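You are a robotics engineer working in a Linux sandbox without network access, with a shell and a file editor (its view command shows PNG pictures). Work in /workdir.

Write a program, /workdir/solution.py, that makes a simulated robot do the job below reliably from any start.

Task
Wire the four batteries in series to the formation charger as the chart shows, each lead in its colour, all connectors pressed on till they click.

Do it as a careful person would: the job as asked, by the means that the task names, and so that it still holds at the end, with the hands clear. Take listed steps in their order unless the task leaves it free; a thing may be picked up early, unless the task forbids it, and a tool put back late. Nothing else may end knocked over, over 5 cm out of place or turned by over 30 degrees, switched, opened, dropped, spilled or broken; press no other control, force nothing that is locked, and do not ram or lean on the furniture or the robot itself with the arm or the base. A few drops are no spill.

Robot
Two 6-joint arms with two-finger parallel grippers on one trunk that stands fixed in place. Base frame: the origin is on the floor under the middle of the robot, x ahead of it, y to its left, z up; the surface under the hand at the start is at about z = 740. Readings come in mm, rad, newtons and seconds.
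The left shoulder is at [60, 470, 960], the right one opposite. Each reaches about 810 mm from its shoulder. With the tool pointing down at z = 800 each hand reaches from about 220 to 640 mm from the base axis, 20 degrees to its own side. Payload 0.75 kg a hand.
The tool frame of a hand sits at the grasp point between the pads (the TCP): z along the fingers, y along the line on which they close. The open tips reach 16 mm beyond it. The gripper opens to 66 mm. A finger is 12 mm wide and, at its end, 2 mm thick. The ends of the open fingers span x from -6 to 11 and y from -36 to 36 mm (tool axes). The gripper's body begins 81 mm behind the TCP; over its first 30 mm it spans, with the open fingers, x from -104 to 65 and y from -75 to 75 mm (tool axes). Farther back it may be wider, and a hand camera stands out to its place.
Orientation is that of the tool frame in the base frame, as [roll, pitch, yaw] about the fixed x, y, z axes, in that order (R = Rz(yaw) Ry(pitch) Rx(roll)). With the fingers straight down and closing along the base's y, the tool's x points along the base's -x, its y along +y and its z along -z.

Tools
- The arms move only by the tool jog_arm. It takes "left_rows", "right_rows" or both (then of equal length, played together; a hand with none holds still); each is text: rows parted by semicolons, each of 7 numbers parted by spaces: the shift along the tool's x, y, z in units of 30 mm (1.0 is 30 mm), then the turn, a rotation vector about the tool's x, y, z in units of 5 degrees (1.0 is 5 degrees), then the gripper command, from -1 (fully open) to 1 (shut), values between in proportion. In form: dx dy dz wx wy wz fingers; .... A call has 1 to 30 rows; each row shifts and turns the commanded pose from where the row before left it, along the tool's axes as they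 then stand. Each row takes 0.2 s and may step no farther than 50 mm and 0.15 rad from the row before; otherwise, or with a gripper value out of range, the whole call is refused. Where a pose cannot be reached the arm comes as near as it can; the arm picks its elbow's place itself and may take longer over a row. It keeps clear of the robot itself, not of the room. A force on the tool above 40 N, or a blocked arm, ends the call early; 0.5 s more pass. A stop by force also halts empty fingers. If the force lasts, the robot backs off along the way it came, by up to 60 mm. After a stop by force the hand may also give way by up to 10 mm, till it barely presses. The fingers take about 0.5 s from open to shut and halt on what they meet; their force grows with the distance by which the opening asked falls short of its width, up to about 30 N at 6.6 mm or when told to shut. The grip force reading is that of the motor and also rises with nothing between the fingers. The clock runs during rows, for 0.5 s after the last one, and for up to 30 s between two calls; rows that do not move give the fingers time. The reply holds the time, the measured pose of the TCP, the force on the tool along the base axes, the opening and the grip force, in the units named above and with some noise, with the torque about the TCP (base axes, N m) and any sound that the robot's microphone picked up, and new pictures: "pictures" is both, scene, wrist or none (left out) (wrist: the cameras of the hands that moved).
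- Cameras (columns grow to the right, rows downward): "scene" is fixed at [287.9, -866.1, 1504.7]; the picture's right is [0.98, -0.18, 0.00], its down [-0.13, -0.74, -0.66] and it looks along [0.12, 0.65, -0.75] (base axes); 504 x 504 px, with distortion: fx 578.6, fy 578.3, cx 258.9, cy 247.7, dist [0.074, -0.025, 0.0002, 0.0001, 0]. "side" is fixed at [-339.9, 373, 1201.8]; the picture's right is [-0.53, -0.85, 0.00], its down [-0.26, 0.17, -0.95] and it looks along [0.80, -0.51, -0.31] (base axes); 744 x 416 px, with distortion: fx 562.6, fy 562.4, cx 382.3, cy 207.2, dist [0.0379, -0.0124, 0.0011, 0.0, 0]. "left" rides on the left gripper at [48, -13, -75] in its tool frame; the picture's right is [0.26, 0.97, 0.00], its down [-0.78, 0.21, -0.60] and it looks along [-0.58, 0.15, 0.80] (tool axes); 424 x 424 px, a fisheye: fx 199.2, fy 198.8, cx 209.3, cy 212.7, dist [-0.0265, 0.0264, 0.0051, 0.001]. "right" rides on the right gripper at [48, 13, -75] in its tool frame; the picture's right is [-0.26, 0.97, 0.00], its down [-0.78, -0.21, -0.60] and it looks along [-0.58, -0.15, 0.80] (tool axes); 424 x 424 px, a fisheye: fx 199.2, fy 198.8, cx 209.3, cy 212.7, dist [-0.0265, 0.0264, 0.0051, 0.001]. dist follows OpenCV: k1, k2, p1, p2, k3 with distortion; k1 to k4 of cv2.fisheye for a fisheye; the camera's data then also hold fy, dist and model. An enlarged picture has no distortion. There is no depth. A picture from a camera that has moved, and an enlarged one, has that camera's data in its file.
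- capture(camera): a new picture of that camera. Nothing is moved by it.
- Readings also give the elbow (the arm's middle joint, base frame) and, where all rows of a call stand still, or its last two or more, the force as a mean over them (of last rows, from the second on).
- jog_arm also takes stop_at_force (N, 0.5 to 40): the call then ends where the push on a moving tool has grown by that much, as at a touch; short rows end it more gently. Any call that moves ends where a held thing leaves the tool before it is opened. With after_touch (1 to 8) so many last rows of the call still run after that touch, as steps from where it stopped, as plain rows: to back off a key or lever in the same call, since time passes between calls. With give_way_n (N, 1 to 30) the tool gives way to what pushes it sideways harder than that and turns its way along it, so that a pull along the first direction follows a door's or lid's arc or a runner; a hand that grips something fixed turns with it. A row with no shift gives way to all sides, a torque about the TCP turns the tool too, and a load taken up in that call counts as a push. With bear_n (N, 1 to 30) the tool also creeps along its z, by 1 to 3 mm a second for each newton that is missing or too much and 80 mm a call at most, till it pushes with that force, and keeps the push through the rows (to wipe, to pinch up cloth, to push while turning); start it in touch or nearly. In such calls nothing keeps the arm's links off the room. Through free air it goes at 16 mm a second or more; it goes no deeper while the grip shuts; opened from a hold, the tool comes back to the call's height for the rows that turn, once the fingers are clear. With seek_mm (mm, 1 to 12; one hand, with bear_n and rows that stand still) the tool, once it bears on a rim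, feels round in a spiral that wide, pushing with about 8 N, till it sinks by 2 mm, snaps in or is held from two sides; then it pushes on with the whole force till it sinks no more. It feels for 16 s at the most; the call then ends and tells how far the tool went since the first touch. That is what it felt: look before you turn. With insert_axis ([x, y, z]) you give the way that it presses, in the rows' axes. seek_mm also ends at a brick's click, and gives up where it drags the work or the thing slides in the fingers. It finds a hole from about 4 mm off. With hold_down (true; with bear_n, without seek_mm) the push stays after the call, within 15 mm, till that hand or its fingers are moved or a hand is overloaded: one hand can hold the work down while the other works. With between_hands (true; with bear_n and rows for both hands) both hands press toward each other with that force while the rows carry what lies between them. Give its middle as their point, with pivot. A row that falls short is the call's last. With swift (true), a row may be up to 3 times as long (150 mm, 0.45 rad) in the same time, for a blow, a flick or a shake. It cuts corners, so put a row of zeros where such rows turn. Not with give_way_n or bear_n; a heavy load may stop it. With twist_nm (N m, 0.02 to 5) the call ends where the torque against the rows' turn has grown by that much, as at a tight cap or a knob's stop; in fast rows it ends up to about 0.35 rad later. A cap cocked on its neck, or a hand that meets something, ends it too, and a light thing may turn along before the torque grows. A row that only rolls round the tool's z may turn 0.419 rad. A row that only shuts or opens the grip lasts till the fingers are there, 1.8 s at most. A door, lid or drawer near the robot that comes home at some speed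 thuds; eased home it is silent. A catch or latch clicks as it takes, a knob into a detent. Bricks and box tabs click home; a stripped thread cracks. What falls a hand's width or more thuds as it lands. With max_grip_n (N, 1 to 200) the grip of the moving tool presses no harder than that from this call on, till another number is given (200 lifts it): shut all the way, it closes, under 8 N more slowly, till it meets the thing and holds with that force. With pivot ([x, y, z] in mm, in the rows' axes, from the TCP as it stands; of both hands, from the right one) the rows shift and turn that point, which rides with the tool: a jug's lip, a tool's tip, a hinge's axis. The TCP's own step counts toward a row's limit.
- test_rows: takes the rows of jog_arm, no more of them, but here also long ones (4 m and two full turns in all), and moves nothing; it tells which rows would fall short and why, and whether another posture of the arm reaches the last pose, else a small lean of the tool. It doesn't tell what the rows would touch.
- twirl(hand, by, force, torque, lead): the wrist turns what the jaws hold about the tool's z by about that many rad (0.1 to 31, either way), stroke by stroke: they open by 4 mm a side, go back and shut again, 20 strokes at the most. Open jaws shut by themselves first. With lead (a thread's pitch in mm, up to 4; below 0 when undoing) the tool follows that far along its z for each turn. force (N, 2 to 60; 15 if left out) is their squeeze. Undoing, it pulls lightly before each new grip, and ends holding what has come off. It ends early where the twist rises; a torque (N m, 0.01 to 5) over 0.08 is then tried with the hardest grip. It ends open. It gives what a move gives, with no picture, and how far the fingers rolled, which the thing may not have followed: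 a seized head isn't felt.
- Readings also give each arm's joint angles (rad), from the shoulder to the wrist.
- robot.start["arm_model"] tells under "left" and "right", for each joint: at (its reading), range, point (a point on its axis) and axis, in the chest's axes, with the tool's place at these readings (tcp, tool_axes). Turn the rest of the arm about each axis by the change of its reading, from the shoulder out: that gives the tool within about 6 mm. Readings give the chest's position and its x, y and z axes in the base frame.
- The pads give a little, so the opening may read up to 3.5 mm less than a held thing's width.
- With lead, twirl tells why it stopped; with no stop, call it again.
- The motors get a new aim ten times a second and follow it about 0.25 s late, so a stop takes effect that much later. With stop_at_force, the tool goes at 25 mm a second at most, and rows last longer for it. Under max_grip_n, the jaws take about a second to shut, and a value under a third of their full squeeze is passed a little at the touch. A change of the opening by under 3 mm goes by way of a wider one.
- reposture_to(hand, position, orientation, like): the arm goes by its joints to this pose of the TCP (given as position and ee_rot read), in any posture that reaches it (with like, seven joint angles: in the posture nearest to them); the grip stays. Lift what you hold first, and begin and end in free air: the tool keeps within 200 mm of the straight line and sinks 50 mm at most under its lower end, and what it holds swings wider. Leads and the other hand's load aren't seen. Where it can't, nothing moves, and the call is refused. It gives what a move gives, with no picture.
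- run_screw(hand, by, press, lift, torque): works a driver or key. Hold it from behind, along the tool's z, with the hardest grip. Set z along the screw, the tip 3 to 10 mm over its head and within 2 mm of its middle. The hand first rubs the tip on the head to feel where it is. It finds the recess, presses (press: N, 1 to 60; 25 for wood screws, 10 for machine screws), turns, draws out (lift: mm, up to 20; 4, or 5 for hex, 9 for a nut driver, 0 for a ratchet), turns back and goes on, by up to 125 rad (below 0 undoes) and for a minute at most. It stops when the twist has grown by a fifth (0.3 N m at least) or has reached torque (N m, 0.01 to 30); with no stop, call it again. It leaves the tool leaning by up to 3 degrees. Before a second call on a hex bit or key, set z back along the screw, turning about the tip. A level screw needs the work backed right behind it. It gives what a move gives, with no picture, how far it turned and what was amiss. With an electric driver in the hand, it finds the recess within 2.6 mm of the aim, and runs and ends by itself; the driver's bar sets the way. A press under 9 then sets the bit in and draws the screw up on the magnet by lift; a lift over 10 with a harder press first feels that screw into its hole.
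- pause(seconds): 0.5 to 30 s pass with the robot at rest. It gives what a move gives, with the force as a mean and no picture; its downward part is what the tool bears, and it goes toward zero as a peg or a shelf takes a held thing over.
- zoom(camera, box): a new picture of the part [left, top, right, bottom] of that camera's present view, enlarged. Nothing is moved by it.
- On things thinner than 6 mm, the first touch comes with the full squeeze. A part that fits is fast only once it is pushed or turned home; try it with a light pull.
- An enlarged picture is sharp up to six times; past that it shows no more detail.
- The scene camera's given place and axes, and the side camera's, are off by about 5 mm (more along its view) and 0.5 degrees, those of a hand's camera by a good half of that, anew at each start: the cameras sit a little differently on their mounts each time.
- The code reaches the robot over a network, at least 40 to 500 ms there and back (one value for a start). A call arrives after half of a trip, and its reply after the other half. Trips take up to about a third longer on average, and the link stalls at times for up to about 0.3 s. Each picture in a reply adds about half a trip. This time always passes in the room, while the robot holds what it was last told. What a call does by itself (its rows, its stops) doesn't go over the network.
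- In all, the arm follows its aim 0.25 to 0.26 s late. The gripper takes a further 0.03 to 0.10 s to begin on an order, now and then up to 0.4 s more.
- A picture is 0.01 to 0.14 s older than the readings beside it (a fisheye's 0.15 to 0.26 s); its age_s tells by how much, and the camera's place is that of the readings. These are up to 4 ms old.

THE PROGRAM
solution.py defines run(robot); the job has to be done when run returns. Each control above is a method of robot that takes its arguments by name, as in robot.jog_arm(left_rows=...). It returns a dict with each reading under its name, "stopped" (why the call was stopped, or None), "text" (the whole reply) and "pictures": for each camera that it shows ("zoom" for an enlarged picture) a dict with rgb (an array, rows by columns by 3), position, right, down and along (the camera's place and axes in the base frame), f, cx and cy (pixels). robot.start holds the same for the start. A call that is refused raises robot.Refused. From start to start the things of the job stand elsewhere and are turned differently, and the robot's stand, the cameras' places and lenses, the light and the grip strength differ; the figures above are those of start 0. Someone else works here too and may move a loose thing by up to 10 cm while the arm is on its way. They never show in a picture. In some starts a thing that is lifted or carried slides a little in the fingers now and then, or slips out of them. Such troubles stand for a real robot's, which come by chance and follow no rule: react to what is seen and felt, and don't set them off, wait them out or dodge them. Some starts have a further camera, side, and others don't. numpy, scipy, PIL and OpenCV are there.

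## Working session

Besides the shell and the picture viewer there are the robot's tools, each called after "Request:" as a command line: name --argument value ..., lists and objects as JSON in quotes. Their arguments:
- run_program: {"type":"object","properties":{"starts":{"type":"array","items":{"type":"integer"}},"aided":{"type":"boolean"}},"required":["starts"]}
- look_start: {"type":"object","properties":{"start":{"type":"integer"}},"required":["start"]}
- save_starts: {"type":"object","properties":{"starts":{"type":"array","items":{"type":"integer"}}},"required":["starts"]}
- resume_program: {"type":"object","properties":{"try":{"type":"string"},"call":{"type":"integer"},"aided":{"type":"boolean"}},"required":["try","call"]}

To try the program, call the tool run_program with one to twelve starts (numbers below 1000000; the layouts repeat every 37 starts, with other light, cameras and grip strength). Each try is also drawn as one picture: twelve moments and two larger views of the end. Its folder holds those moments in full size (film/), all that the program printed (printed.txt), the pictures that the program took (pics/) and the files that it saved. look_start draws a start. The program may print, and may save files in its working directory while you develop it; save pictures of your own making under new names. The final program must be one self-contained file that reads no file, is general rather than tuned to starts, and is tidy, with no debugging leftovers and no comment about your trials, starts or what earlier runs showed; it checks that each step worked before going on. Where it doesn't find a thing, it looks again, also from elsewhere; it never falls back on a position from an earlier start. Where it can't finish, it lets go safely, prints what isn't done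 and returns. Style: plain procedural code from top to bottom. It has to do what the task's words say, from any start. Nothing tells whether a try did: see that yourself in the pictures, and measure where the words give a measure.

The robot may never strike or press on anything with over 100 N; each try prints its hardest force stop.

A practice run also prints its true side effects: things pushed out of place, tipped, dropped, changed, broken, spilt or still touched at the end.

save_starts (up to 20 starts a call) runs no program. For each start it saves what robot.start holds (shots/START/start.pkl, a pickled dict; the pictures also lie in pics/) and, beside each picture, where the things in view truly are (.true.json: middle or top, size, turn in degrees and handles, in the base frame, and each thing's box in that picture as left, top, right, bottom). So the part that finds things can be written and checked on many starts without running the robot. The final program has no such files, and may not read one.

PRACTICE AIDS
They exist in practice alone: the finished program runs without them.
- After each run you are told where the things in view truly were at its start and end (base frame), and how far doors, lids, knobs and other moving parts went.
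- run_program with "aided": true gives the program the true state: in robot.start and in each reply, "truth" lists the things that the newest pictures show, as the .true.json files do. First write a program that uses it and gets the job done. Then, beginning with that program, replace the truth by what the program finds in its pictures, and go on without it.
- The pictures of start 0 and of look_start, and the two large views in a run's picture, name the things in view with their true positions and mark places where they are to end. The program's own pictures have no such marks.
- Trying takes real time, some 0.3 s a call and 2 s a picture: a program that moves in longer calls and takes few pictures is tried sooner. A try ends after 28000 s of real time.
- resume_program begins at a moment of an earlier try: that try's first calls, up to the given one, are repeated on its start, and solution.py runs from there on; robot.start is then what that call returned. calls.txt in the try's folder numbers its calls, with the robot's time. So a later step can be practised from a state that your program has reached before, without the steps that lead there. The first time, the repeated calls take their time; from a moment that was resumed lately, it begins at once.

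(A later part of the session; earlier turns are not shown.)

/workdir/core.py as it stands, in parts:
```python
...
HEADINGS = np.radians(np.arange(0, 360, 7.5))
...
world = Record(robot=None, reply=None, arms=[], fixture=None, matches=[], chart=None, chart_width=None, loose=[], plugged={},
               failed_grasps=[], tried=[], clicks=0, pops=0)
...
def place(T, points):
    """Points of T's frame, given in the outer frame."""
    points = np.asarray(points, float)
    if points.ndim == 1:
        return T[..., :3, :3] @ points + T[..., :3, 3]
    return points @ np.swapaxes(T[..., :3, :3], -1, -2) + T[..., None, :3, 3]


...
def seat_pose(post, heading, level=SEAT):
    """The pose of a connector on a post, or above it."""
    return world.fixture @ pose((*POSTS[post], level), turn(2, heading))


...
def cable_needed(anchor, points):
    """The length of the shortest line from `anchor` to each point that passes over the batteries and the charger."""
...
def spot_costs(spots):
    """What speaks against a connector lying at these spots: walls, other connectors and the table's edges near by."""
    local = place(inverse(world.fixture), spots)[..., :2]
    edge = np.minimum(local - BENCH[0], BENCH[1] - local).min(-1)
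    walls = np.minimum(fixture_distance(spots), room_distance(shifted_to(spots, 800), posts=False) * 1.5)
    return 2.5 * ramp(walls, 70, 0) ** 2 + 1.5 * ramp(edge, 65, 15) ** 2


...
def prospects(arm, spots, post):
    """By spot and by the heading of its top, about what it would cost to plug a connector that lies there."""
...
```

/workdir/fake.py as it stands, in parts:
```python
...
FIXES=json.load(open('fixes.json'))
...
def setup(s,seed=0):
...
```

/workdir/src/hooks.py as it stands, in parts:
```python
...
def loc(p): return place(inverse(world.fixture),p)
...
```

```bash
cd /workdir && cat > r6.py <<'EOF'
import sys; sys.argv=['x','q']
__name__='x'; exec(open('fake.py').read())
for s in (27,11,0):
    setup(s); print(s,FIXES[str(s)],loc(world.chart[:3,3]).round())
    world.plugged['C-']=1; top=place(seat_pose('C-',0),(0,0,20))
    S=np.array([(x,y,751) for x,y in((0,-185),(20,-200),(60,-185),(60,-200),(60,-215),(100,-190),(100,-210),(130,-170),(130,-195),(165,-165))],float); W=place(world.fixture,S)
    P=prospects(world.arms[1],W,'D+'); print(' '*24,' '.join(f'{h:3.0f}' for h in np.degrees(HEADINGS[::2])))
    for a,n,c,p in zip(S,cable_needed(top,W),spot_costs(W),P): print(f'{a[0]:4.0f} {a[1]:4.0f} need {n:3.0f} {c:4.2f}',' '.join(f'{v:3.1f}' for v in p))
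EOF
python3 r6.py
```

```text
27 [525, 0] [234.  50.   0.]
                           0  15  30  45  60  75  90 105 120 135 150 165 180 195 210 225 240 255 270 285 300 315 330 345
   0 -185 need 216 1.13 5.0 5.0 5.0 5.0 5.0 5.0 5.0 5.0 5.0 5.0 5.0 4.8 4.4 3.9 3.0 2.1 1.2 0.6 0.5 0.6 1.1 2.3 3.6 4.6
  20 -200 need 207 0.52 5.0 5.0 5.0 5.0 5.0 5.0 5.0 5.0 5.0 5.0 5.0 4.6 4.1 3.5 2.7 1.9 1.1 0.6 0.5 1.0 2.2 3.5 4.6 5.0
  60 -185 need 194 1.13 5.0 5.0 5.0 5.0 5.0 5.0 5.0 5.0 5.0 5.0 5.0 5.0 5.0 4.6 3.5 2.2 1.0 0.6 1.1 2.2 3.6 4.6 5.0 5.0
  60 -200 need 202 0.52 5.0 5.0 5.0 5.0 5.0 5.0 5.0 5.0 5.0 5.0 5.0 5.0 5.0 4.6 3.5 2.2 1.0 0.6 1.1 2.2 3.5 4.6 5.0 5.0
  60 -215 need 213 0.15 5.0 5.0 5.0 5.0 5.0 5.0 5.0 5.0 5.0 5.0 5.0 4.6 4.0 3.4 2.5 1.8 1.0 0.6 1.0 2.2 3.5 4.6 5.0 5.0
 100 -190 need 196 0.89 5.0 5.0 5.0 5.0 5.0 5.0 5.0 5.0 5.0 5.0 5.0 5.0 4.7 3.8 2.5 1.3 0.7 1.1 2.2 3.6 4.6 5.0 5.0 5.0
 100 -210 need 213 0.24 5.0 5.0 5.0 5.0 5.0 5.0 5.0 5.0 5.0 5.0 5.0 4.6 3.7 2.5 1.4 0.8 0.6 1.1 2.2 3.5 4.6 5.0 5.0 5.0
 130 -170 need 181 0.66 5.0 5.0 5.0 5.0 5.0 5.0 5.0 5.0 5.0 5.0 5.0 5.0 5.0 4.6 3.5 2.2 1.6 2.2 3.5 4.6 5.0 5.0 5.0 5.0
 130 -195 need 200 0.28 5.0 5.0 5.0 5.0 5.0 5.0 5.0 5.0 5.0 5.0 5.0 5.0 4.6 3.6 2.3 1.1 1.1 2.2 3.5 4.6 5.0 5.0 5.0 5.0
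 165 -165 need 192 0.00 5.0 5.0 5.0 5.0 5.0 5.0 5.0 5.0 5.0 5.0 5.0 5.0 5.0 4.6 3.5 2.7 2.7 3.5 4.6 5.0 5.0 5.0 5.0 5.0
11 [525, -100] [234.  50.   0.]
                           0  15  30  45  60  75  90 105 120 135 150 165 180 195 210 225 240 255 270 285 300 315 330 345
   0 -185 need 216 1.13 4.6 5.0 5.0 5.0 5.0 5.0 5.0 5.0 5.0 5.0 5.0 4.8 4.2 3.2 2.0 1.2 0.7 0.5 0.5 0.5 0.6 1.1 2.3 3.6
  20 -200 need 207 0.52 5.0 5.0 5.0 5.0 5.0 5.0 5.0 5.0 5.0 5.0 5.0 5.0 4.6 3.6 2.3 1.2 0.6 0.5 0.5 0.5 1.1 2.2 3.5 4.6
  60 -185 need 194 1.13 5.0 5.0 5.0 5.0 5.0 5.0 5.0 5.0 5.0 5.0 5.0 5.0 4.7 3.7 2.5 1.3 0.6 0.5 0.6 1.2 2.4 3.6 4.6 5.0
  60 -200 need 202 0.52 5.0 5.0 5.0 5.0 5.0 5.0 5.0 5.0 5.0 5.0 5.0 5.0 4.6 3.6 2.3 1.1 0.6 0.5 0.6 1.2 2.3 3.6 4.6 5.0
  60 -215 need 213 0.15 5.0 5.0 5.0 5.0 5.0 5.0 5.0 5.0 5.0 5.0 5.0 4.7 3.9 2.7 1.6 0.9 0.6 0.5 0.6 1.1 2.3 3.6 4.6 5.0
 100 -190 need 196 0.89 5.0 5.0 5.0 5.0 5.0 5.0 5.0 5.0 5.0 5.0 5.0 5.0 4.6 3.6 2.3 1.1 0.6 1.0 2.1 3.5 4.6 5.0 5.0 5.0
 100 -210 need 213 0.24 5.0 5.0 5.0 5.0 5.0 5.0 5.0 5.0 5.0 5.0 5.0 4.7 3.9 2.6 1.5 0.7 0.5 1.0 2.1 3.5 4.6 5.0 5.0 5.0
 130 -170 need 181 0.66 5.0 5.0 5.0 5.0 5.0 5.0 5.0 5.0 5.0 5.0 5.0 5.0 5.0 4.6 3.5 2.1 1.4 2.1 3.4 4.6 5.0 5.0 5.0 5.0
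 130 -195 need 200 0.28 5.0 5.0 5.0 5.0 5.0 5.0 5.0 5.0 5.0 5.0 5.0 4.7 3.9 2.7 1.5 0.7 1.0 2.1 3.4 4.6 5.0 5.0 5.0 5.0
 165 -165 need 192 0.00 5.0 5.0 5.0 5.0 5.0 5.0 5.0 5.0 5.0 5.0 5.0 5.0 5.0 4.5 3.4 2.5 2.5 3.4 4.6 5.0 5.0 5.0 5.0 5.0
0 [425, -150] [213.  49.   0.]
                           0  15  30  45  60  75  90 105 120 135 150 165 180 195 210 225 240 255 270 285 300 315 330 345
   0 -185 need 216 1.13 3.8 4.7 5.0 5.0 5.0 5.0 5.0 5.0 5.0 5.0 5.0 5.0 4.6 3.7 2.4 1.3 0.7 0.6 0.5 0.4 0.4 0.5 1.2 2.5
  20 -200 need 207 0.52 2.4 3.7 4.7 5.0 5.0 5.0 5.0 5.0 5.0 5.0 5.0 5.0 4.6 3.6 2.4 1.3 0.7 0.5 0.5 0.4 0.4 0.4 0.5 1.1
  60 -185 need 194 1.13 3.6 4.6 5.0 5.0 5.0 5.0 5.0 5.0 5.0 5.0 5.0 5.0 4.7 3.8 2.6 1.4 0.7 0.5 0.4 0.4 0.4 0.5 1.1 2.3
  60 -200 need 202 0.52 2.2 3.5 4.6 5.0 5.0 5.0 5.0 5.0 5.0 5.0 5.0 5.0 4.6 3.6 2.4 1.2 0.7 0.5 0.4 0.4 0.4 0.5 0.5 1.1
  60 -215 need 213 0.15 1.1 2.2 3.5 4.6 5.0 5.0 5.0 5.0 5.0 5.0 5.0 5.0 4.6 3.6 2.3 1.2 0.6 0.5 0.4 0.4 0.4 0.5 0.5 0.6
 100 -190 need 196 0.89 3.8 4.7 5.0 5.0 5.0 5.0 5.0 5.0 5.0 5.0 5.0 5.0 4.6 3.6 2.4 1.2 0.6 0.5 0.4 0.5 0.5 0.8 1.5 2.6
 100 -210 need 213 0.24 3.7 4.3 4.1 4.0 4.1 4.7 5.0 5.0 5.0 5.0 5.0 5.0 4.6 3.6 2.3 1.1 0.6 0.5 0.4 0.5 0.5 0.7 1.3 2.4
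 130 -170 need 181 0.66 5.0 5.0 5.0 5.0 5.0 5.0 5.0 5.0 5.0 5.0 5.0 5.0 5.0 4.6 3.5 2.2 1.0 0.5 0.5 0.6 1.1 2.3 3.6 4.6
 130 -195 need 200 0.28 5.0 5.0 5.0 5.0 5.0 5.0 5.0 5.0 5.0 5.0 5.0 5.0 4.6 3.6 2.3 1.1 0.6 0.5 0.5 0.5 1.1 2.3 3.6 4.6
 165 -165 need 192 0.00 5.0 5.0 5.0 5.0 5.0 5.0 5.0 5.0 5.0 5.0 5.0 5.0 5.0 4.6 3.5 2.1 1.0 0.5 0.6 1.2 2.4 3.7 4.6 5.0
```

```bash
cd /workdir && ls && wc -l src/*.py && cat build.sh && cat src/a_base.py
```

```text
build.sh
cal18.pkl
cal18p.pkl
caldata.pkl
calobs.pkl
cam.py
core.py
data17_18.pkl
data17_33.pkl
ed.py
exp.py
fake.py
fixes.json
kin.py
lg.sh
lib0.py
m1.py
m10.py
m11.py
m12.py
m13.py
m14.py
m15.py
m16.py
m17.py
m18.py
m19.py
m2.py
m20.py
m21.py
m22.py
m23.py
m24.py
m25.py
m26.py
m27.py
m28.py
m29.py
m3.py
m30.py
m4.py
m5.py
m6.py
m7.py
m8.py
m9.py
mont.py
n1.py
n2.py
n3.py
n4.py
n5.py
n6.py
n7.py
p1.py
p2.py
p3.py
p4.py
p5.py
pics
q1.py
q2.py
q3.py
r1.py
r2.py
r3.py
r4.py
r5.py
r6.py
runs
sheet.py
shots
solution.py
src
src_v1
src_v2
src_v3
start0
tr.py
view
vis.py
   370 src/a_base.py
   129 src/b_air.py
   146 src/b_cal.py
   397 src/c_see.py
   203 src/d_plan.py
    27 src/dev.py
   231 src/e_act.py
   150 src/exp.py
   137 src/f_job.py
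   119 src/hooks.py
    19 src/x1.py
    36 src/z_run.py
  1964 total
#!/bin/bash
# ./build.sh         -> dev build (core + run + dev hooks);  ./build.sh X.py -> core + run + dev + X.py ; ./build.sh final
cd /workdir/src; cat [a-y]_*.py > ../core.py
if [ "$1" = final ]; then cat ../core.py z_run.py > ../solution.py; else cat ../core.py z_run.py dev.py ${1:-hooks.py} > ../solution.py; fi
python3 -m pyflakes ../solution.py 2>/dev/null | head; python3 -c "import ast;ast.parse(open('../solution.py').read())"
"""Wires four batteries in series to the formation charger.

Each arm first calibrates itself on the batteries' yellow vent caps. Then the program looks for the
connectors, picks them up one by one, presses each on its post till it clicks and checks the result.
Lengths are in mm and angles in rad; a pose is a 4 x 4 matrix.
"""
from types import SimpleNamespace as Record

import cv2
import numpy as np
from scipy.optimize import least_squares
from scipy.spatial import cKDTree
from scipy.spatial.transform import Rotation

TABLE = 740.0

# The battery tray and the charger, in their own frame: its origin is on the floor under the tray's middle.
CAPS = np.array([(x, side * (31.3 + 19.5 * k), 829.2) for x in (-23, 23) for side in (-1, 1) for k in range(6)])
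POSTS = {'A+': (-62, 124), 'A-': (-62, 36), 'B+': (-62, -36), 'B-': (-62, -124), 'C+': (62, -124),
         'C-': (62, -36), 'D+': (62, 36), 'D-': (62, 124), 'charger+': (-62, 220), 'charger-': (62, 220)}
POST_TOP, POST_FOOT, SEAT = 843.0, 828.5, 830.0
LINKS = [Record(colour=colour, posts=posts, outward=np.radians(outward), spots=None, setbacks=0) for colour, posts, outward in (
    ('blue', ('D-', 'charger-'), 0), ('red', ('charger+', 'A+'), 180),
    ('black', ('C-', 'D+'), 0), ('black', ('A-', 'B+'), 180), ('black', ('B-', 'C+'), -90))]
LOOKOUTS = {'right': [(-110, -170), (0, -200), (120, -170), (170, -340), (20, -370), (-120, -340)],
            'left': [(-115, 250), (-110, 410), (0, 335), (90, 420), (120, 250)],
            'strips': [(-120, -30), (-120, 130), (140, 130), (140, -30)], 'posts': [(0, -110), (0, -20), (0, 120), (0, 210)]}
BLOCKS = [((-97, -162, TABLE), (97, 162, 777)), ((-84, -136, TABLE), (84, 136, 826)),
          ((-30, -150, TABLE), (30, 150, 831)), ((-98, 186, TABLE), (98, 314, 827))]
BENCH = (-188, -470), (420, 485)
NEIGHBOURS = [((-200, -900, 0), (500, -474, 775)), ((70, -900, 0), (500, -520, 870)), ((240, -1100, 0), (500, -595, 1010)),
              ((-200, 540, 0), (500, 900, 770)), ((-200, 600, 0), (500, 1000, 900))]

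# A connector, in its own frame: z runs from the mouth to the top, x along the boot that holds the cable.
RADIUS, HEIGHT, BOOT_LEVEL, BOOT_RADIUS, BOOT_END = 11.0, 33.0, 20.0, 3.6, 21.0
CABLE_ROOT, CABLE_LENGTH, CABLE_HANGS = 18.0, 220.0, (24.0, 0.0, BOOT_LEVEL)
COLOURS = ('black', 'red', 'blue')
MOST_SETBACKS = 4

# The arms
JOINT_LOW = np.array([-2.95, -1.70, 0.42, -2.95, 0.25, -2.95])
JOINT_HIGH = np.array([2.95, 1.21, 2.90, 2.95, 2.10, 2.95])
UPPER_ARM, FOREARM, HAND = np.array([60.0, 0.0, 300.0]), 300.0, 199.7
JOINT_SAG = np.array([0.0, 4.0, 2.5, 11.0, 5.0, 0.0]) / 1e5
JOINT_PLAY = np.array([0.002, 0.013, 0.007, 0.0015, 0.0022, 0.0022])
JOINT_STIFFNESS = np.array([76e3, 275e3, 300e3, 50e3, 115e3, 30e3])
DOWN = np.diag([-1.0, 1.0, -1.0])
UP = np.array([0.0, 0.0, 1.0])
FULL_OPENING, PICK_OPENING = 66.0, 31.0
PINCH, TOP_PINCH = np.array([2.9, 0.0, 12.7]), 30.2
HEADINGS = np.radians(np.arange(0, 360, 7.5))
FINGER_DEPTHS = [0, 4, 9, 15, 22, 32, 43, 55, 68, 80]

world = Record(robot=None, reply=None, arms=[], fixture=None, matches=[], chart=None, chart_width=None, loose=[], plugged={},
               failed_grasps=[], tried=[], clicks=0, pops=0)


# ---------------------------------------------------------------- geometry

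def unit(v):
    return v / (np.linalg.norm(v, axis=-1, keepdims=True) + 1e-12)


def norm(v):
    return np.linalg.norm(v, axis=-1)


def turn(axis, angle):
    """Rotation matrices about the x, y or z axis (0, 1, 2)."""
    angle = np.asarray(angle, float)
    i, j = (axis + 1) % 3, (axis + 2) % 3
    R = np.zeros(angle.shape + (3, 3))
    R[..., axis, axis] = 1
    R[..., i, i] = R[..., j, j] = np.cos(angle)
    R[..., j, i] = np.sin(angle)
    R[..., i, j] = -np.sin(angle)
    return R


def pose(p=(0, 0, 0), R=np.eye(3)):
    p, R = np.asarray(p, float), np.asarray(R, float)
    T = np.zeros(np.broadcast_shapes(p.shape[:-1], R.shape[:-2]) + (4, 4))
    T[..., :3, :3], T[..., :3, 3], T[..., 3, 3] = R, p, 1
    return T


def inverse(T):
    R = np.swapaxes(T[..., :3, :3], -1, -2)
    return pose(-(R @ T[..., :3, 3:])[..., 0], R)


def nudge(x):
    """The pose that a shift and a rotation vector make."""
    return pose(x[:3], Rotation.from_rotvec(x[3:6]).as_matrix())


def place(T, points):
    """Points of T's frame, given in the outer frame."""
    points = np.asarray(points, float)
    if points.ndim == 1:
        return T[..., :3, :3] @ points + T[..., :3, 3]
    return points @ np.swapaxes(T[..., :3, :3], -1, -2) + T[..., None, :3, 3]


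def shifted(T, shift):
    return pose(T[..., :3, 3] + shift, T[..., :3, :3])


def shifted_to(points, z):
    return np.concatenate([points[..., :2], np.full(points.shape[:-1] + (1,), float(z))], -1)


def combinations(*values):
    return [v.ravel() for v in np.meshgrid(*values, indexing='ij')]


# ---------------------------------------------------------------- kinematics

def chain(arm, q):
    """The elbow's and the wrist's place and the tool's pose at these joint angles."""
    upper = turn(2, arm.side * q[..., 0]) @ turn(1, q[..., 1])
    fore = upper @ turn(1, q[..., 2])
    R = fore @ turn(2, arm.side * q[..., 3]) @ turn(1, q[..., 4]) @ turn(2, arm.side * q[..., 5])
    elbow = arm.shoulder + upper @ UPPER_ARM
    wrist = elbow + FOREARM * fore[..., 2]
    return elbow, wrist, pose(wrist + HAND * R[..., 2], R)


def forward(arm, q):
    return chain(arm, q)[2]


def solve(arm, T):
    """Joint angles for a tool pose; NaN where it is out of reach."""
    w = T[..., :3, 3] - HAND * T[..., :3, 2] - arm.shoulder
    upper, bend = norm(UPPER_ARM), np.arctan2(UPPER_ARM[0], UPPER_ARM[2])
    azimuth = np.arctan2(w[..., 1], w[..., 0])
    cosine = (norm(w) ** 2 - upper ** 2 - FOREARM ** 2) / (2 * upper * FOREARM)
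    elbow = np.arccos(np.where(abs(cosine) <= 1, cosine, np.nan))
    lift = np.arctan2(norm(w[..., :2]), w[..., 2]) - np.arctan2(FOREARM * np.sin(elbow), upper + FOREARM * np.cos(elbow))
    M = np.swapaxes(turn(2, azimuth) @ turn(1, lift + elbow), -1, -2) @ T[..., :3, :3]
    return np.stack([arm.side * azimuth, lift - bend, elbow + bend, arm.side * np.arctan2(M[..., 1, 2], M[..., 0, 2]),
                     np.arccos(np.clip(M[..., 2, 2], -1, 1)), arm.side * np.arctan2(M[..., 2, 1], -M[..., 2, 0])], -1)


def slack(arm, q):
    """How far the joints are from their limits; negative where a pose can't be taken."""
    read = q - arm.offset
    return np.nan_to_num(np.minimum(read - JOINT_LOW, JOINT_HIGH - read).min(-1), nan=-1.0)


def jacobian(arm, q):
    T, moved = forward(arm, q), forward(arm, q + 1e-5 * np.eye(6))
    spin = Rotation.from_matrix(moved[:, :3, :3] @ T[:3, :3].T).as_rotvec()
    return np.hstack([moved[:, :3, 3] - T[:3, 3], spin]).T / 1e-5


def sag(arm, q):
    """How far the motors' aim has to lead for the hand's weight."""
    height = place(forward(arm, q + 1e-4 * np.eye(7, 6)), (0, 0, -130))[:, 2]
    return JOINT_SAG * (height[:6] - height[6]) / 1e-4


def new_arm(name, start):
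    side = -1 if name == 'left' else 1
    right, along = unit(np.array([-0.256 * side, 0.9667, 0])), unit(np.array([-0.5768, -0.1527 * side, 0.8025]))
    down = unit(np.cross(along, right))
    mount = pose((48.2, 12.7 * side, -75), np.column_stack([np.cross(down, along), down, along]))
    shoulder = np.add(start['chest position'], start['arm_model'][name]['point'][1]).round()
    return Record(name=name, side=side, shoulder=shoulder, mount=mount, mount_error=np.zeros(6), offset=np.zeros(6),
                  read=None, aim=None, way=np.zeros(6), lead=np.zeros(6), play=JOINT_PLAY.copy(), opening=FULL_OPENING,
                  optics=None, parked=False, table_colour=np.array([157.0, 175.0, 152.0]))


def joints(arm):
    """The true joint angles."""
    return arm.read + arm.offset


def tool(arm):
    return forward(arm, joints(arm))


# ---------------------------------------------------------------- motion

def note(reply):
    """Takes in the readings of a reply."""
    world.reply = reply
    world.clicks += 'snap' in str(reply.get('heard'))
    world.pops += 'pop' in str(reply.get('heard'))
    for arm in world.arms:
        R = Rotation.from_euler('xyz', reply[arm.name + '_ee_rot']).as_matrix()
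        given = np.delete(reply[arm.name + '_joint angles'], 2)
        q = solve(arm, pose(reply[arm.name + '_position'], R))
        arm.read = q if np.all(abs(q - given) < 0.03) else given
    return reply


def resume(arm):
    """Sets the commanded pose anew, to where the arm stands."""
    reply = world.reply
    arm.aim, arm.way, arm.lead = arm.read, np.zeros(6), np.zeros(6)
    try:
        note(world.robot.reposture_to(hand=arm.name, position=reply[arm.name + '_position'], orientation=reply[arm.name + '_ee_rot'],
                                      like=reply[arm.name + '_joint angles']))
    except world.robot.Refused:
        arm.aim = arm.read + sag(arm, arm.read)


def send(arm, aims, rest=1):
    """Jogs through these motor aims, one a row; tells whether all rows ran."""
    fingers, arm.parked = f'{1 - 2 * arm.opening / FULL_OPENING:.3f}', False
    rows, T = [], forward(arm, arm.aim)
    for aim in aims:
        step = inverse(T) @ forward(arm, aim)
        spin = Rotation.from_matrix(step[:3, :3]).as_rotvec()
        parts = int(max(norm(step[:3, 3]) / 48, norm(spin) / 0.145)) + 1
        for part in range(parts):
            shift = Rotation.from_rotvec(-spin * part / parts).apply(step[:3, 3]) / parts
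            rows.append(' '.join(f'{v:.5f}' for v in [*shift / 30, *np.degrees(spin / parts) / 5]) + ' ' + fingers)
        T, arm.aim = T @ step, aim
    rows += ['0 0 0 0 0 0 ' + fingers] * rest
    for first in range(0, len(rows), 30):
        if note(world.robot.jog_arm(**{arm.name + '_rows': ';'.join(rows[first:first + 30])}))['stopped']:
            arm.aim, arm.way, arm.lead = arm.read, np.zeros(6), np.zeros(6)
            return False
    return True


def follow(arm, path, speed=35.0, rest=1, force=None):
    """Moves along a path of true joint angles at `speed` mm a row, with the aim ahead by the joints' sag and friction.

    A move in touch with something gives the `force` to bear down with; a move in free air teaches how far ahead to aim.
    """
    if not np.isfinite(path).all():
        return False
    path, way = np.vstack([joints(arm), path]), arm.way
    T = forward(arm, path)
    spin = Rotation.from_matrix(np.swapaxes(T[:-1, :3, :3], 1, 2) @ T[1:, :3, :3]).magnitude()
    length = np.maximum(np.maximum(norm(np.diff(T[:, :3, 3], axis=0)) / speed, spin / 0.13), abs(np.diff(path, axis=0)).max(1) / 0.15)
    length = np.concatenate([[0], np.cumsum(length + 1e-9)])
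    marks = np.linspace(0, length[-1], int(length[-1]) + 2)
    path = np.column_stack([np.interp(marks, length, column) for column in path.T])
    push = -jacobian(arm, path[-1])[2] * force / JOINT_STIFFNESS if force else 0
    aims = []
    for step, q in zip(np.diff(path, axis=0), path[1:]):
        arm.way = np.where(abs(step) > 0.0003, np.sign(step), arm.way)
        aims.append(q - arm.offset + sag(arm, q) + arm.lead + arm.way * arm.play + push)
    if not send(arm, aims, rest):
        return False
    if force is None:
        if abs(path[-1] - path[0]).max() < 0.1:
            change = 0.3 * (arm.way * way < 0) * arm.way * np.clip(path[-1] - joints(arm), -0.01, 0.01)
            arm.play = np.clip(arm.play + change, 0.3 * JOINT_PLAY, 2.5 * JOINT_PLAY)
        arm.lead = arm.aim - arm.read - sag(arm, joints(arm)) - arm.way * arm.play
        if abs(arm.lead).max() > 0.06:
            resume(arm)
    return True


def straight(arm, goal):
    """The joint path on which the tool goes straight to the pose `goal`."""
    start = tool(arm)
    spin = Rotation.from_matrix(start[:3, :3].T @ goal[:3, :3]).as_rotvec()
    part = np.linspace(0, 1, int(max(norm(goal[:3, 3] - start[:3, 3]) / 8, norm(spin) / 0.05)) + 2)[1:, None]
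    return solve(arm, pose(start[:3, 3] + part * (goal[:3, 3] - start[:3, 3]), start[:3, :3] @ Rotation.from_rotvec(part * spin).as_matrix()))


def glide(arm, goal, speed=12.0, rest=1, force=None):
    path = straight(arm, goal)
    if slack(arm, path).min() < -0.09 or abs(np.diff(np.vstack([joints(arm), path]), axis=0)).max() > 0.5:
        return False
    return follow(arm, path, speed, rest, force)


def creep(arm, goal, point, force=None):
    """A fine step to `goal`, exact for a point of the tool; the wrist spares the stickier joints a change of direction."""
    q, now, weight = joints(arm), tool(arm), np.array([1, 1, 0.6, 40, 40, 40])
    J = jacobian(arm, q)
    J[:3] += np.cross(J[3:].T, now[:3, :3] @ point).T
    error = weight * np.append(place(goal, point) - place(now, point), Rotation.from_matrix(goal[:3, :3] @ now[:3, :3].T).as_rotvec())
    J = weight[:, None] * J
    steps = [np.linalg.solve((J * free).T @ (J * free) + 30 * np.eye(6), (J * free).T @ error)
             for free in np.column_stack(combinations([1, 0], [1, 0], [1, 0], [1], [1], [1]))]
    costs = [norm(J @ step - error) + 0.35 * norm(J[:3] * arm.play * (step * arm.way < -0.0003)).sum() for step in steps]
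    return follow(arm, [q + steps[np.argmin(costs)]], 4.0, 1, force)


def settle(arm, goal, point, tolerance):
    """Corrects what the friction has left of the way to `goal`; tells how far off a point of the tool still is."""
    for tries_left in range(4, -1, -1):
        error = norm((place(tool(arm), point) - place(goal, point)) * (1, 1, 0.5))
        if error < tolerance or not tries_left or not creep(arm, goal, point):
            return error


def grip(arm, opening, rest=2):
    arm.opening = opening
    send(arm, [], rest)
    return world.reply[arm.name + '_width']


# ---------------------------------------------------------------- cameras

def picture_of(arm, picture):
    """A picture of the hand's camera, with the joint angles and the opening at which it was taken."""
    axes = Rotation.from_matrix(np.column_stack([picture[k] for k in ('right', 'down', 'along')])).as_matrix()
    view = Record(arm=arm, rgb=np.asarray(picture['rgb']), read=arm.read, width=world.reply[arm.name + '_width'],
                  lens=inverse(forward(arm, arm.read) @ arm.mount) @ pose(picture['position'], axes),
                  focal=np.array([picture['f'], picture.get('fy', picture['f'])]), middle=np.array([picture['cx'], picture['cy']]) - 0.5,
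                  fisheye=np.array(picture['dist']) if picture.get('model') == 'fisheye' else None)
    aim_view(view)
    return view


def aim_view(view):
    view.tool = forward(view.arm, view.read + view.arm.offset)
    view.pose = view.tool @ view.arm.mount @ nudge(view.arm.mount_error) @ view.lens


def capture(arm):
    view = picture_of(arm, world.robot.capture(camera=arm.name)['pictures'][arm.name])
    arm.optics = view
    return view


def close_up(arm, target, radius):
    """An enlarged picture of the ball of this radius round `target`."""
    local = place(inverse(tool(arm) @ arm.mount @ nudge(arm.mount_error)), target)
    size = np.array(arm.optics.rgb.shape[1::-1])
    half = np.clip(arm.optics.focal[0] * radius / norm(local), 36, 120)
    middle = np.clip(pixels(arm.optics, local), half, size - half)
    box = [int(v) for v in (*(middle - half), *(middle + half))]
    return classify(picture_of(arm, world.robot.zoom(camera=arm.name, box=box)['pictures']['zoom']))


def bent(view, angle):
    k, square = view.fisheye, angle * angle
    return angle * (1 + square * (k[0] + square * (k[1] + square * (k[2] + square * k[3]))))


def pixels(view, local):
    """Where points given in the camera's axes lie in the picture."""
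    if view.fisheye is None:
        return local[..., :2] / np.maximum(local[..., 2:], 1e-3) * view.focal + view.middle
    radius = norm(local[..., :2]) + 1e-9
    return local[..., :2] * (bent(view, np.arctan2(radius, local[..., 2])) / radius)[..., None] * view.focal + view.middle


def project(view, points):
    return pixels(view, (points - view.pose[:3, 3]) @ view.pose[:3, :3])


def rays(view, uv):
    """The directions, in the base frame, in which these pixels look."""
    xy = (np.asarray(uv, float) - view.middle) / view.focal
    if view.fisheye is None:
        local = unit(np.concatenate([xy, np.ones_like(xy[..., :1])], -1))
    else:
        angles = np.linspace(0, 1.6, 400)
        angle = np.interp(norm(xy), bent(view, angles), angles)[..., None]
        local = np.concatenate([unit(xy) * np.sin(angle), np.cos(angle)], -1)
    return local @ view.pose[:3, :3].T


def on_level(view, uv, z):
    direction = rays(view, uv)
    return view.pose[:3, 3] + direction * ((z - view.pose[2, 3]) / np.minimum(direction[..., 2], -1e-3))[..., None]
```

```bash
cd /workdir && cat src/d_plan.py
```

```text
# ---------------------------------------------------------------- planning

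def sweep_distance(points):
    """How far points, given in the tool's frame, are from the room that the fingers sweep as they shut on a connector."""
    depth, x, y = 16 - points[..., 2], points[..., 0], abs(points[..., 1])
    out = np.stack([-depth, 0.95 * np.maximum(-2.2 - 0.32 * depth - x, x - 8 - 0.18 * depth),
                    np.maximum(RADIUS + 0.08 * depth - y, 0.93 * (y - PICK_OPENING / 2 - 2.3 - 0.38 * depth))], -1)
    return norm(np.maximum(out, 0)) + np.minimum(out.max(-1), 0)


def boot_gap(G):
    """The gap between the fingers and the boot, for tool poses in a connector's frame."""
    return sweep_distance(place(inverse(G), [(x, 0, BOOT_LEVEL) for x in (12, 16, 20)])).min(-1) - BOOT_RADIUS


def grasp_pose(around, lean, level):
    """The tool's pose in a connector's frame: the fingers close across it at this level, and lean from its axis."""
    R = turn(2, around) @ turn(1, lean) @ DOWN
    return pose(np.asarray(level)[..., None] * UP - R @ PINCH, R)


def grasps():
    """All grasps, by their turn about the connector and by their kind, and what each costs by itself."""
    leans = np.radians([12, 24, 35, 44, 51, 57, 63, 70, 80, 90, 100, 112, 125, 140, 160])
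    lean, level = combinations(np.concatenate([[0], leans, -leans, [np.pi]]), [5.5, 8, 11, 14, TOP_PINCH])
    G = grasp_pose(HEADINGS[:, None], lean, level)
    cost = shortfall(boot_gap(G), 4.0, 0.3) * np.where(level == TOP_PINCH, 0.3, 1) + 0.2 * np.minimum((level - 11) / 5, 1.8) ** 2
    return Record(poses=G, lean=lean, level=level, cost=cost, direct=abs(lean) < 1.6)


def shortfall(gap, ample, least):
    """No cost for an ample gap, a cost of 1 for the least one, and no way with less."""
    return np.where(gap >= least, ramp(gap, ample, least) ** 2, np.inf)


def posture_cost(arm, T, way_off, post=None, spare=None):
    """What it costs to hold the tool at these poses and to leave them along these shifts."""
    shape, T, way_off = T.shape[:-2], T.reshape(-1, 4, 4), np.broadcast_to(way_off, T.shape[:-2] + (3,)).reshape(-1, 3)
    q, off = solve(arm, T), solve(arm, shifted(T, way_off))
    cost = 0.6 * shortfall(np.minimum(slack(arm, q), slack(arm, off) + 0.04), 0.25, 0.03) + 0.1 * q[:, 3] ** 2
    cost[~(abs(q - off).max(1) < 0.9)] = np.inf
    for test in (lambda good: shortfall(body_clearance(arm, q[good], post, spare), 16, 4),
                 lambda good: shortfall(finger_clearance(T[good], PICK_OPENING, post, spare), 4.5, 0.6),
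                 lambda good: shortfall(body_clearance(arm, off[good], post, spare), 12, 4)):
        good = np.isfinite(cost)
        if good.any():
            cost[good] += test(good)
    return cost.reshape(shape), q.reshape(shape + (6,))


def pick_costs(arm, connector, kinds):
    """What each grasp costs on a connector where it is, and the joint angles for it."""
    T = connector.pose @ kinds.poses
    cost, q = np.where(T[..., 2, 2] < -0.45, kinds.cost, np.inf), np.zeros(T.shape[:2] + (6,))
    if connector.post is not None and connector.clicked:
        cost[:, kinds.level == TOP_PINCH] += 2
    cost[place(T, finger_points(PICK_OPENING)[[1, 5, 61, 65]])[..., 2].min(-1) < TABLE + 0.6] = np.inf
    good = np.isfinite(cost)
    more, q[good] = posture_cost(arm, T[good], -50 * T[good][:, :3, 2], spare=connector)
    cost[good] += more
    good = np.isfinite(cost)
    clutter = connector.clutter
    if clutter is None:
        clutter = np.vstack([np.zeros((1, 3))] + [other.cable for other in world.loose if other.cable is not None])
    clutter = clutter[(norm(clutter - connector.middle) < 70) & (norm(clutter - connector.middle) > 13)]
    depths = ramp(sweep_distance(place(inverse(T[good]), clutter[::len(clutter) // 400 + 1])), 5, -1) ** 2
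    cost[good] += 1.2 * depths.max(-1, initial=0) + 0.8 * np.minimum(depths.sum(-1) / 12, 1)
    for failed in world.failed_grasps:
        cost[good] += 0.8 * np.exp(-(norm(T[good][:, :3, 3] - failed[:3, 3]) / 15) ** 2 - (norm(T[good][:, :3, :3] - failed[:3, :3]).max(-1) / 0.4) ** 2)
    return cost, q


def seat_pose(post, heading, level=SEAT):
    """The pose of a connector on a post, or above it."""
    return world.fixture @ pose((*POSTS[post], level), turn(2, heading))


def seat_costs(arm, post, G):
    """What it costs to plug with these grasps, by grasp and by the boot's heading, and the joint angles for it."""
    cost, q = posture_cost(arm, seat_pose(post, HEADINGS) @ G[:, None], 30 * UP, post)
    return cost + 0.3 * (np.arccos(np.clip(-G[:, 2, 2, None], -1, 1)) / 0.8) ** 2, q


def ends_on(link):
    """The connectors that are on a link's posts."""
    return [world.plugged[post] for post in link.posts if post in world.plugged]


def boot_costs(link, post, anchor):
    """Prefers a boot that points off the batteries and not away from the lead's other end, or the cable may get under the rim."""
    way = place(inverse(world.fixture), anchor)[:2] - POSTS[post]
    toward = np.cos(HEADINGS - np.arctan2(way[1], way[0]))
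    return 0.12 * (1 - np.cos(HEADINGS - link.outward)) + (1.5 * ramp(toward, 0.1, -0.95) if ends_on(link) else 0.4 * (1 - toward))


def best_grasp(kinds, picks, seats, boots, moving):
    """The least cost of picking a connector and then plugging it or else moving it, the grasp for that, and whether it is plugged."""
    (pick, pick_q), (seat, seat_q), count = picks, seats, len(HEADINGS)
    boot = boots[(np.arange(count) - np.arange(count)[:, None]) % count]
    roll = np.nan_to_num(abs(pick_q[..., 5][:, kinds.direct, None] - seat_q[..., 5]))
    direct = np.full(pick.shape, np.inf)
    direct[:, kinds.direct] = (seat + boot[:, None] + 0.05 * roll).min(2)
    total = pick + np.minimum(direct, moving + 3 * np.isinf(seat.min()) + 0.4 * (abs(kinds.lean) - 1.3) ** 2 + 0.05 * np.nan_to_num(pick_q[..., 5]) ** 2)
    index = np.unravel_index(total.argmin(), pick.shape)
    return total[index], kinds.poses[index], pick[index] + direct[index] <= total[index]


def cable_needed(anchor, points):
    """The length of the shortest line from `anchor` to each point that passes over the batteries and the charger."""
    line = anchor + np.linspace(0, 1, 30)[:, None] * (points[:, None] - anchor)
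    local, ground = place(inverse(world.fixture), line), np.zeros(line.shape[:2])
    for low, high in BLOCKS:
        ground = np.maximum(ground, np.all((local[..., :2] > low[:2]) & (local[..., :2] < high[:2]), -1) * (high[2] + 4.0))
    line[..., 2] = np.maximum(line[..., 2], ground)
    return (norm(line - anchor) + norm(line - points[:, None])).max(1)


def bench_spots(step, margin):
    """A grid of points at the height of a lying connector's middle."""
    x, y = (np.arange(low + margin, high - margin, step) for low, high in zip(*BENCH))
    return place(world.fixture, np.column_stack(combinations(x, y, [TABLE + RADIUS])))


def spot_costs(spots):
    """What speaks against a connector lying at these spots: walls, other connectors and the table's edges near by."""
    local = place(inverse(world.fixture), spots)[..., :2]
    edge = np.minimum(local - BENCH[0], BENCH[1] - local).min(-1)
    walls = np.minimum(fixture_distance(spots), room_distance(shifted_to(spots, 800), posts=False) * 1.5)
    return 2.5 * ramp(walls, 70, 0) ** 2 + 1.5 * ramp(edge, 65, 15) ** 2


def crowding(spots, others):
    """What it costs that these connectors and their cables lie near the spots."""
    cost = np.zeros(len(spots))
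    for other in others:
        cost += 2 * ramp(norm(spots - other.middle), 85, 25) ** 2
        if other.cable is not None:
            cost += 0.4 * ramp(cKDTree(other.cable).query(spots)[0], 45, 15)
    return cost


def open_spots(anchor, shortest, longest, others, here):
    """Spots on the table with room round them that take this much cable from `anchor`, if possible near `here`, and their costs."""
    spots = bench_spots(10, 25)
    spots = spots[(norm(spots - anchor) < CABLE_LENGTH + 100) & (room_distance(spots + 20 * UP) > 25)]
    needed = cable_needed(anchor, spots)
    cost = spot_costs(spots) + crowding(spots, others) + 0.001 * norm(spots - here) + np.maximum(0.01 * (shortest - needed), 0.06 * (needed - longest)).clip(0)
    chosen = []
    for _ in range(14):
        chosen.append(np.argmin(cost + 100 * (norm(spots[:, None] - spots[chosen]) < 32).any(1)))
    return spots[chosen], cost[chosen]


def prospects(arm, spots, post):
    """By spot and by the heading of its top, about what it would cost to plug a connector that lies there."""
    lean = np.radians([35, 44, 51, 57, 63, 70, 80, -35, -44, -51, -57, -63, -70, -80])
    G = grasp_pose(np.pi * (lean > 0), lean, TOP_PINCH + 0 * lean)
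    T = (pose(spots[:, None], turn(2, HEADINGS[::2]) @ turn(1, np.pi / 2)) @ pose((0, 0, -HEIGHT / 2)))[:, :, None] @ G
    cost = np.minimum((posture_cost(arm, T, -50 * T[..., :3, 2])[0] + seat_costs(arm, post, G)[0].min(1)).min(-1), 5)
    return sum(share * np.roll(cost, shift, 1) for shift, share in zip(range(-2, 3), (0.1, 0.25, 0.3, 0.25, 0.1)))


def laying_spots(link, post):
    """Spots where a lead's other end may lie once this one is on `post`, and about what it would cost to plug it from there."""
    top, other_post = place(seat_pose(post, 0), (0, 0, BOOT_LEVEL)), link.posts[post == link.posts[0]]
    spots, cost = open_spots(top, 195, 215, [], top)
    return spots, cost + 0.6 * np.minimum(*(prospects(arm, spots, other_post) for arm in world.arms)).mean(1)


def covering(link, others):
    """What it costs that the cable of a link will hang over these connectors."""
    middle = np.append(np.mean([POSTS[post] for post in link.posts], axis=0), TABLE + RADIUS) + 70 * turn(2, link.outward)[:, 0]
    return sum(1.5 * ramp(norm(other.middle - place(world.fixture, middle)), 110, 60) for other in others)


def choose_spot(arm, link, post, connector):
    """Where to lay the other end of a connector's lead before plugging this one on `post`, and what this choice of lead costs."""
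    (spots, cost), others = link.spots[post], [other for other in world.loose if other is not connector and other is not connector.partner]
    cost = cost + crowding(spots, others) + 0.02 * np.maximum(norm((spots - arm.shoulder)[:, :2]) - 620, 0)
    cost += sum(0.5 * ramp(norm(spots - spot), 50, 20) for spot in world.tried)
    own = 0.2 * spot_costs(connector.middle[None])[0] + sum(0.8 * (norm(connector.middle - spot) < 25) for spot in world.tried)
    return spots[cost.argmin()], cost.min() + own + covering(link, others)


def resting_poses(arm, held, anchor, post):
    """Tool poses at which the held connector is just over the table and would lie well for plugging it on `post`; the best first."""
    spots, costs = open_spots(anchor, 0, 195, world.loose, place(tool(arm) @ held, (0, 0, HEIGHT / 2)))
    heading, tilt = combinations(HEADINGS[::2], np.radians(np.arange(-50, 51, 10)))
    R = turn(2, heading) @ turn(1, tilt) @ DOWN
    axis, boot = R @ held[:3, 2], R @ held[:3, 0]
    rise, facing = axis[:, 2], np.round(np.arctan2(axis[:, 1], axis[:, 0]) / HEADINGS[2]).astype(int)
    height = np.maximum(HEIGHT / 2 * abs(rise) + RADIUS * np.sqrt(1 - np.minimum(rise ** 2, 1)), BOOT_RADIUS - BOOT_END * boot[:, 2]) + 2
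    own = np.interp(rise, [-1, -0.75, -0.1, 0.1, 0.9, 0.99], [4, 1.5, 0, 0, 1, 0]) + 0.3 * tilt ** 2
    poses = []
    for spot, cost, prospect in zip(spots, costs, prospects(arm, spots, post)):
        T = pose(shifted_to(spot, TABLE) + height[:, None] * UP - R @ place(held, (0, 0, HEIGHT / 2)), R)
        total, q = posture_cost(arm, T, -50 * R[:, :, 2])
        total = (0.5 * total + cost + own + np.where(rise > 0.95, 0.6 * prospect.mean(), prospect[facing])
                 + 0.3 * (1 - boot @ unit(anchor - spot)) + 0.1 * np.nan_to_num(abs(q[:, 5] - joints(arm)[5])))
        poses += [(total[k], T[k]) for k in np.argsort(total)[:2] if np.isfinite(total[k])]
    return [T for _, T in sorted(poses, key=lambda item: item[0])]
```

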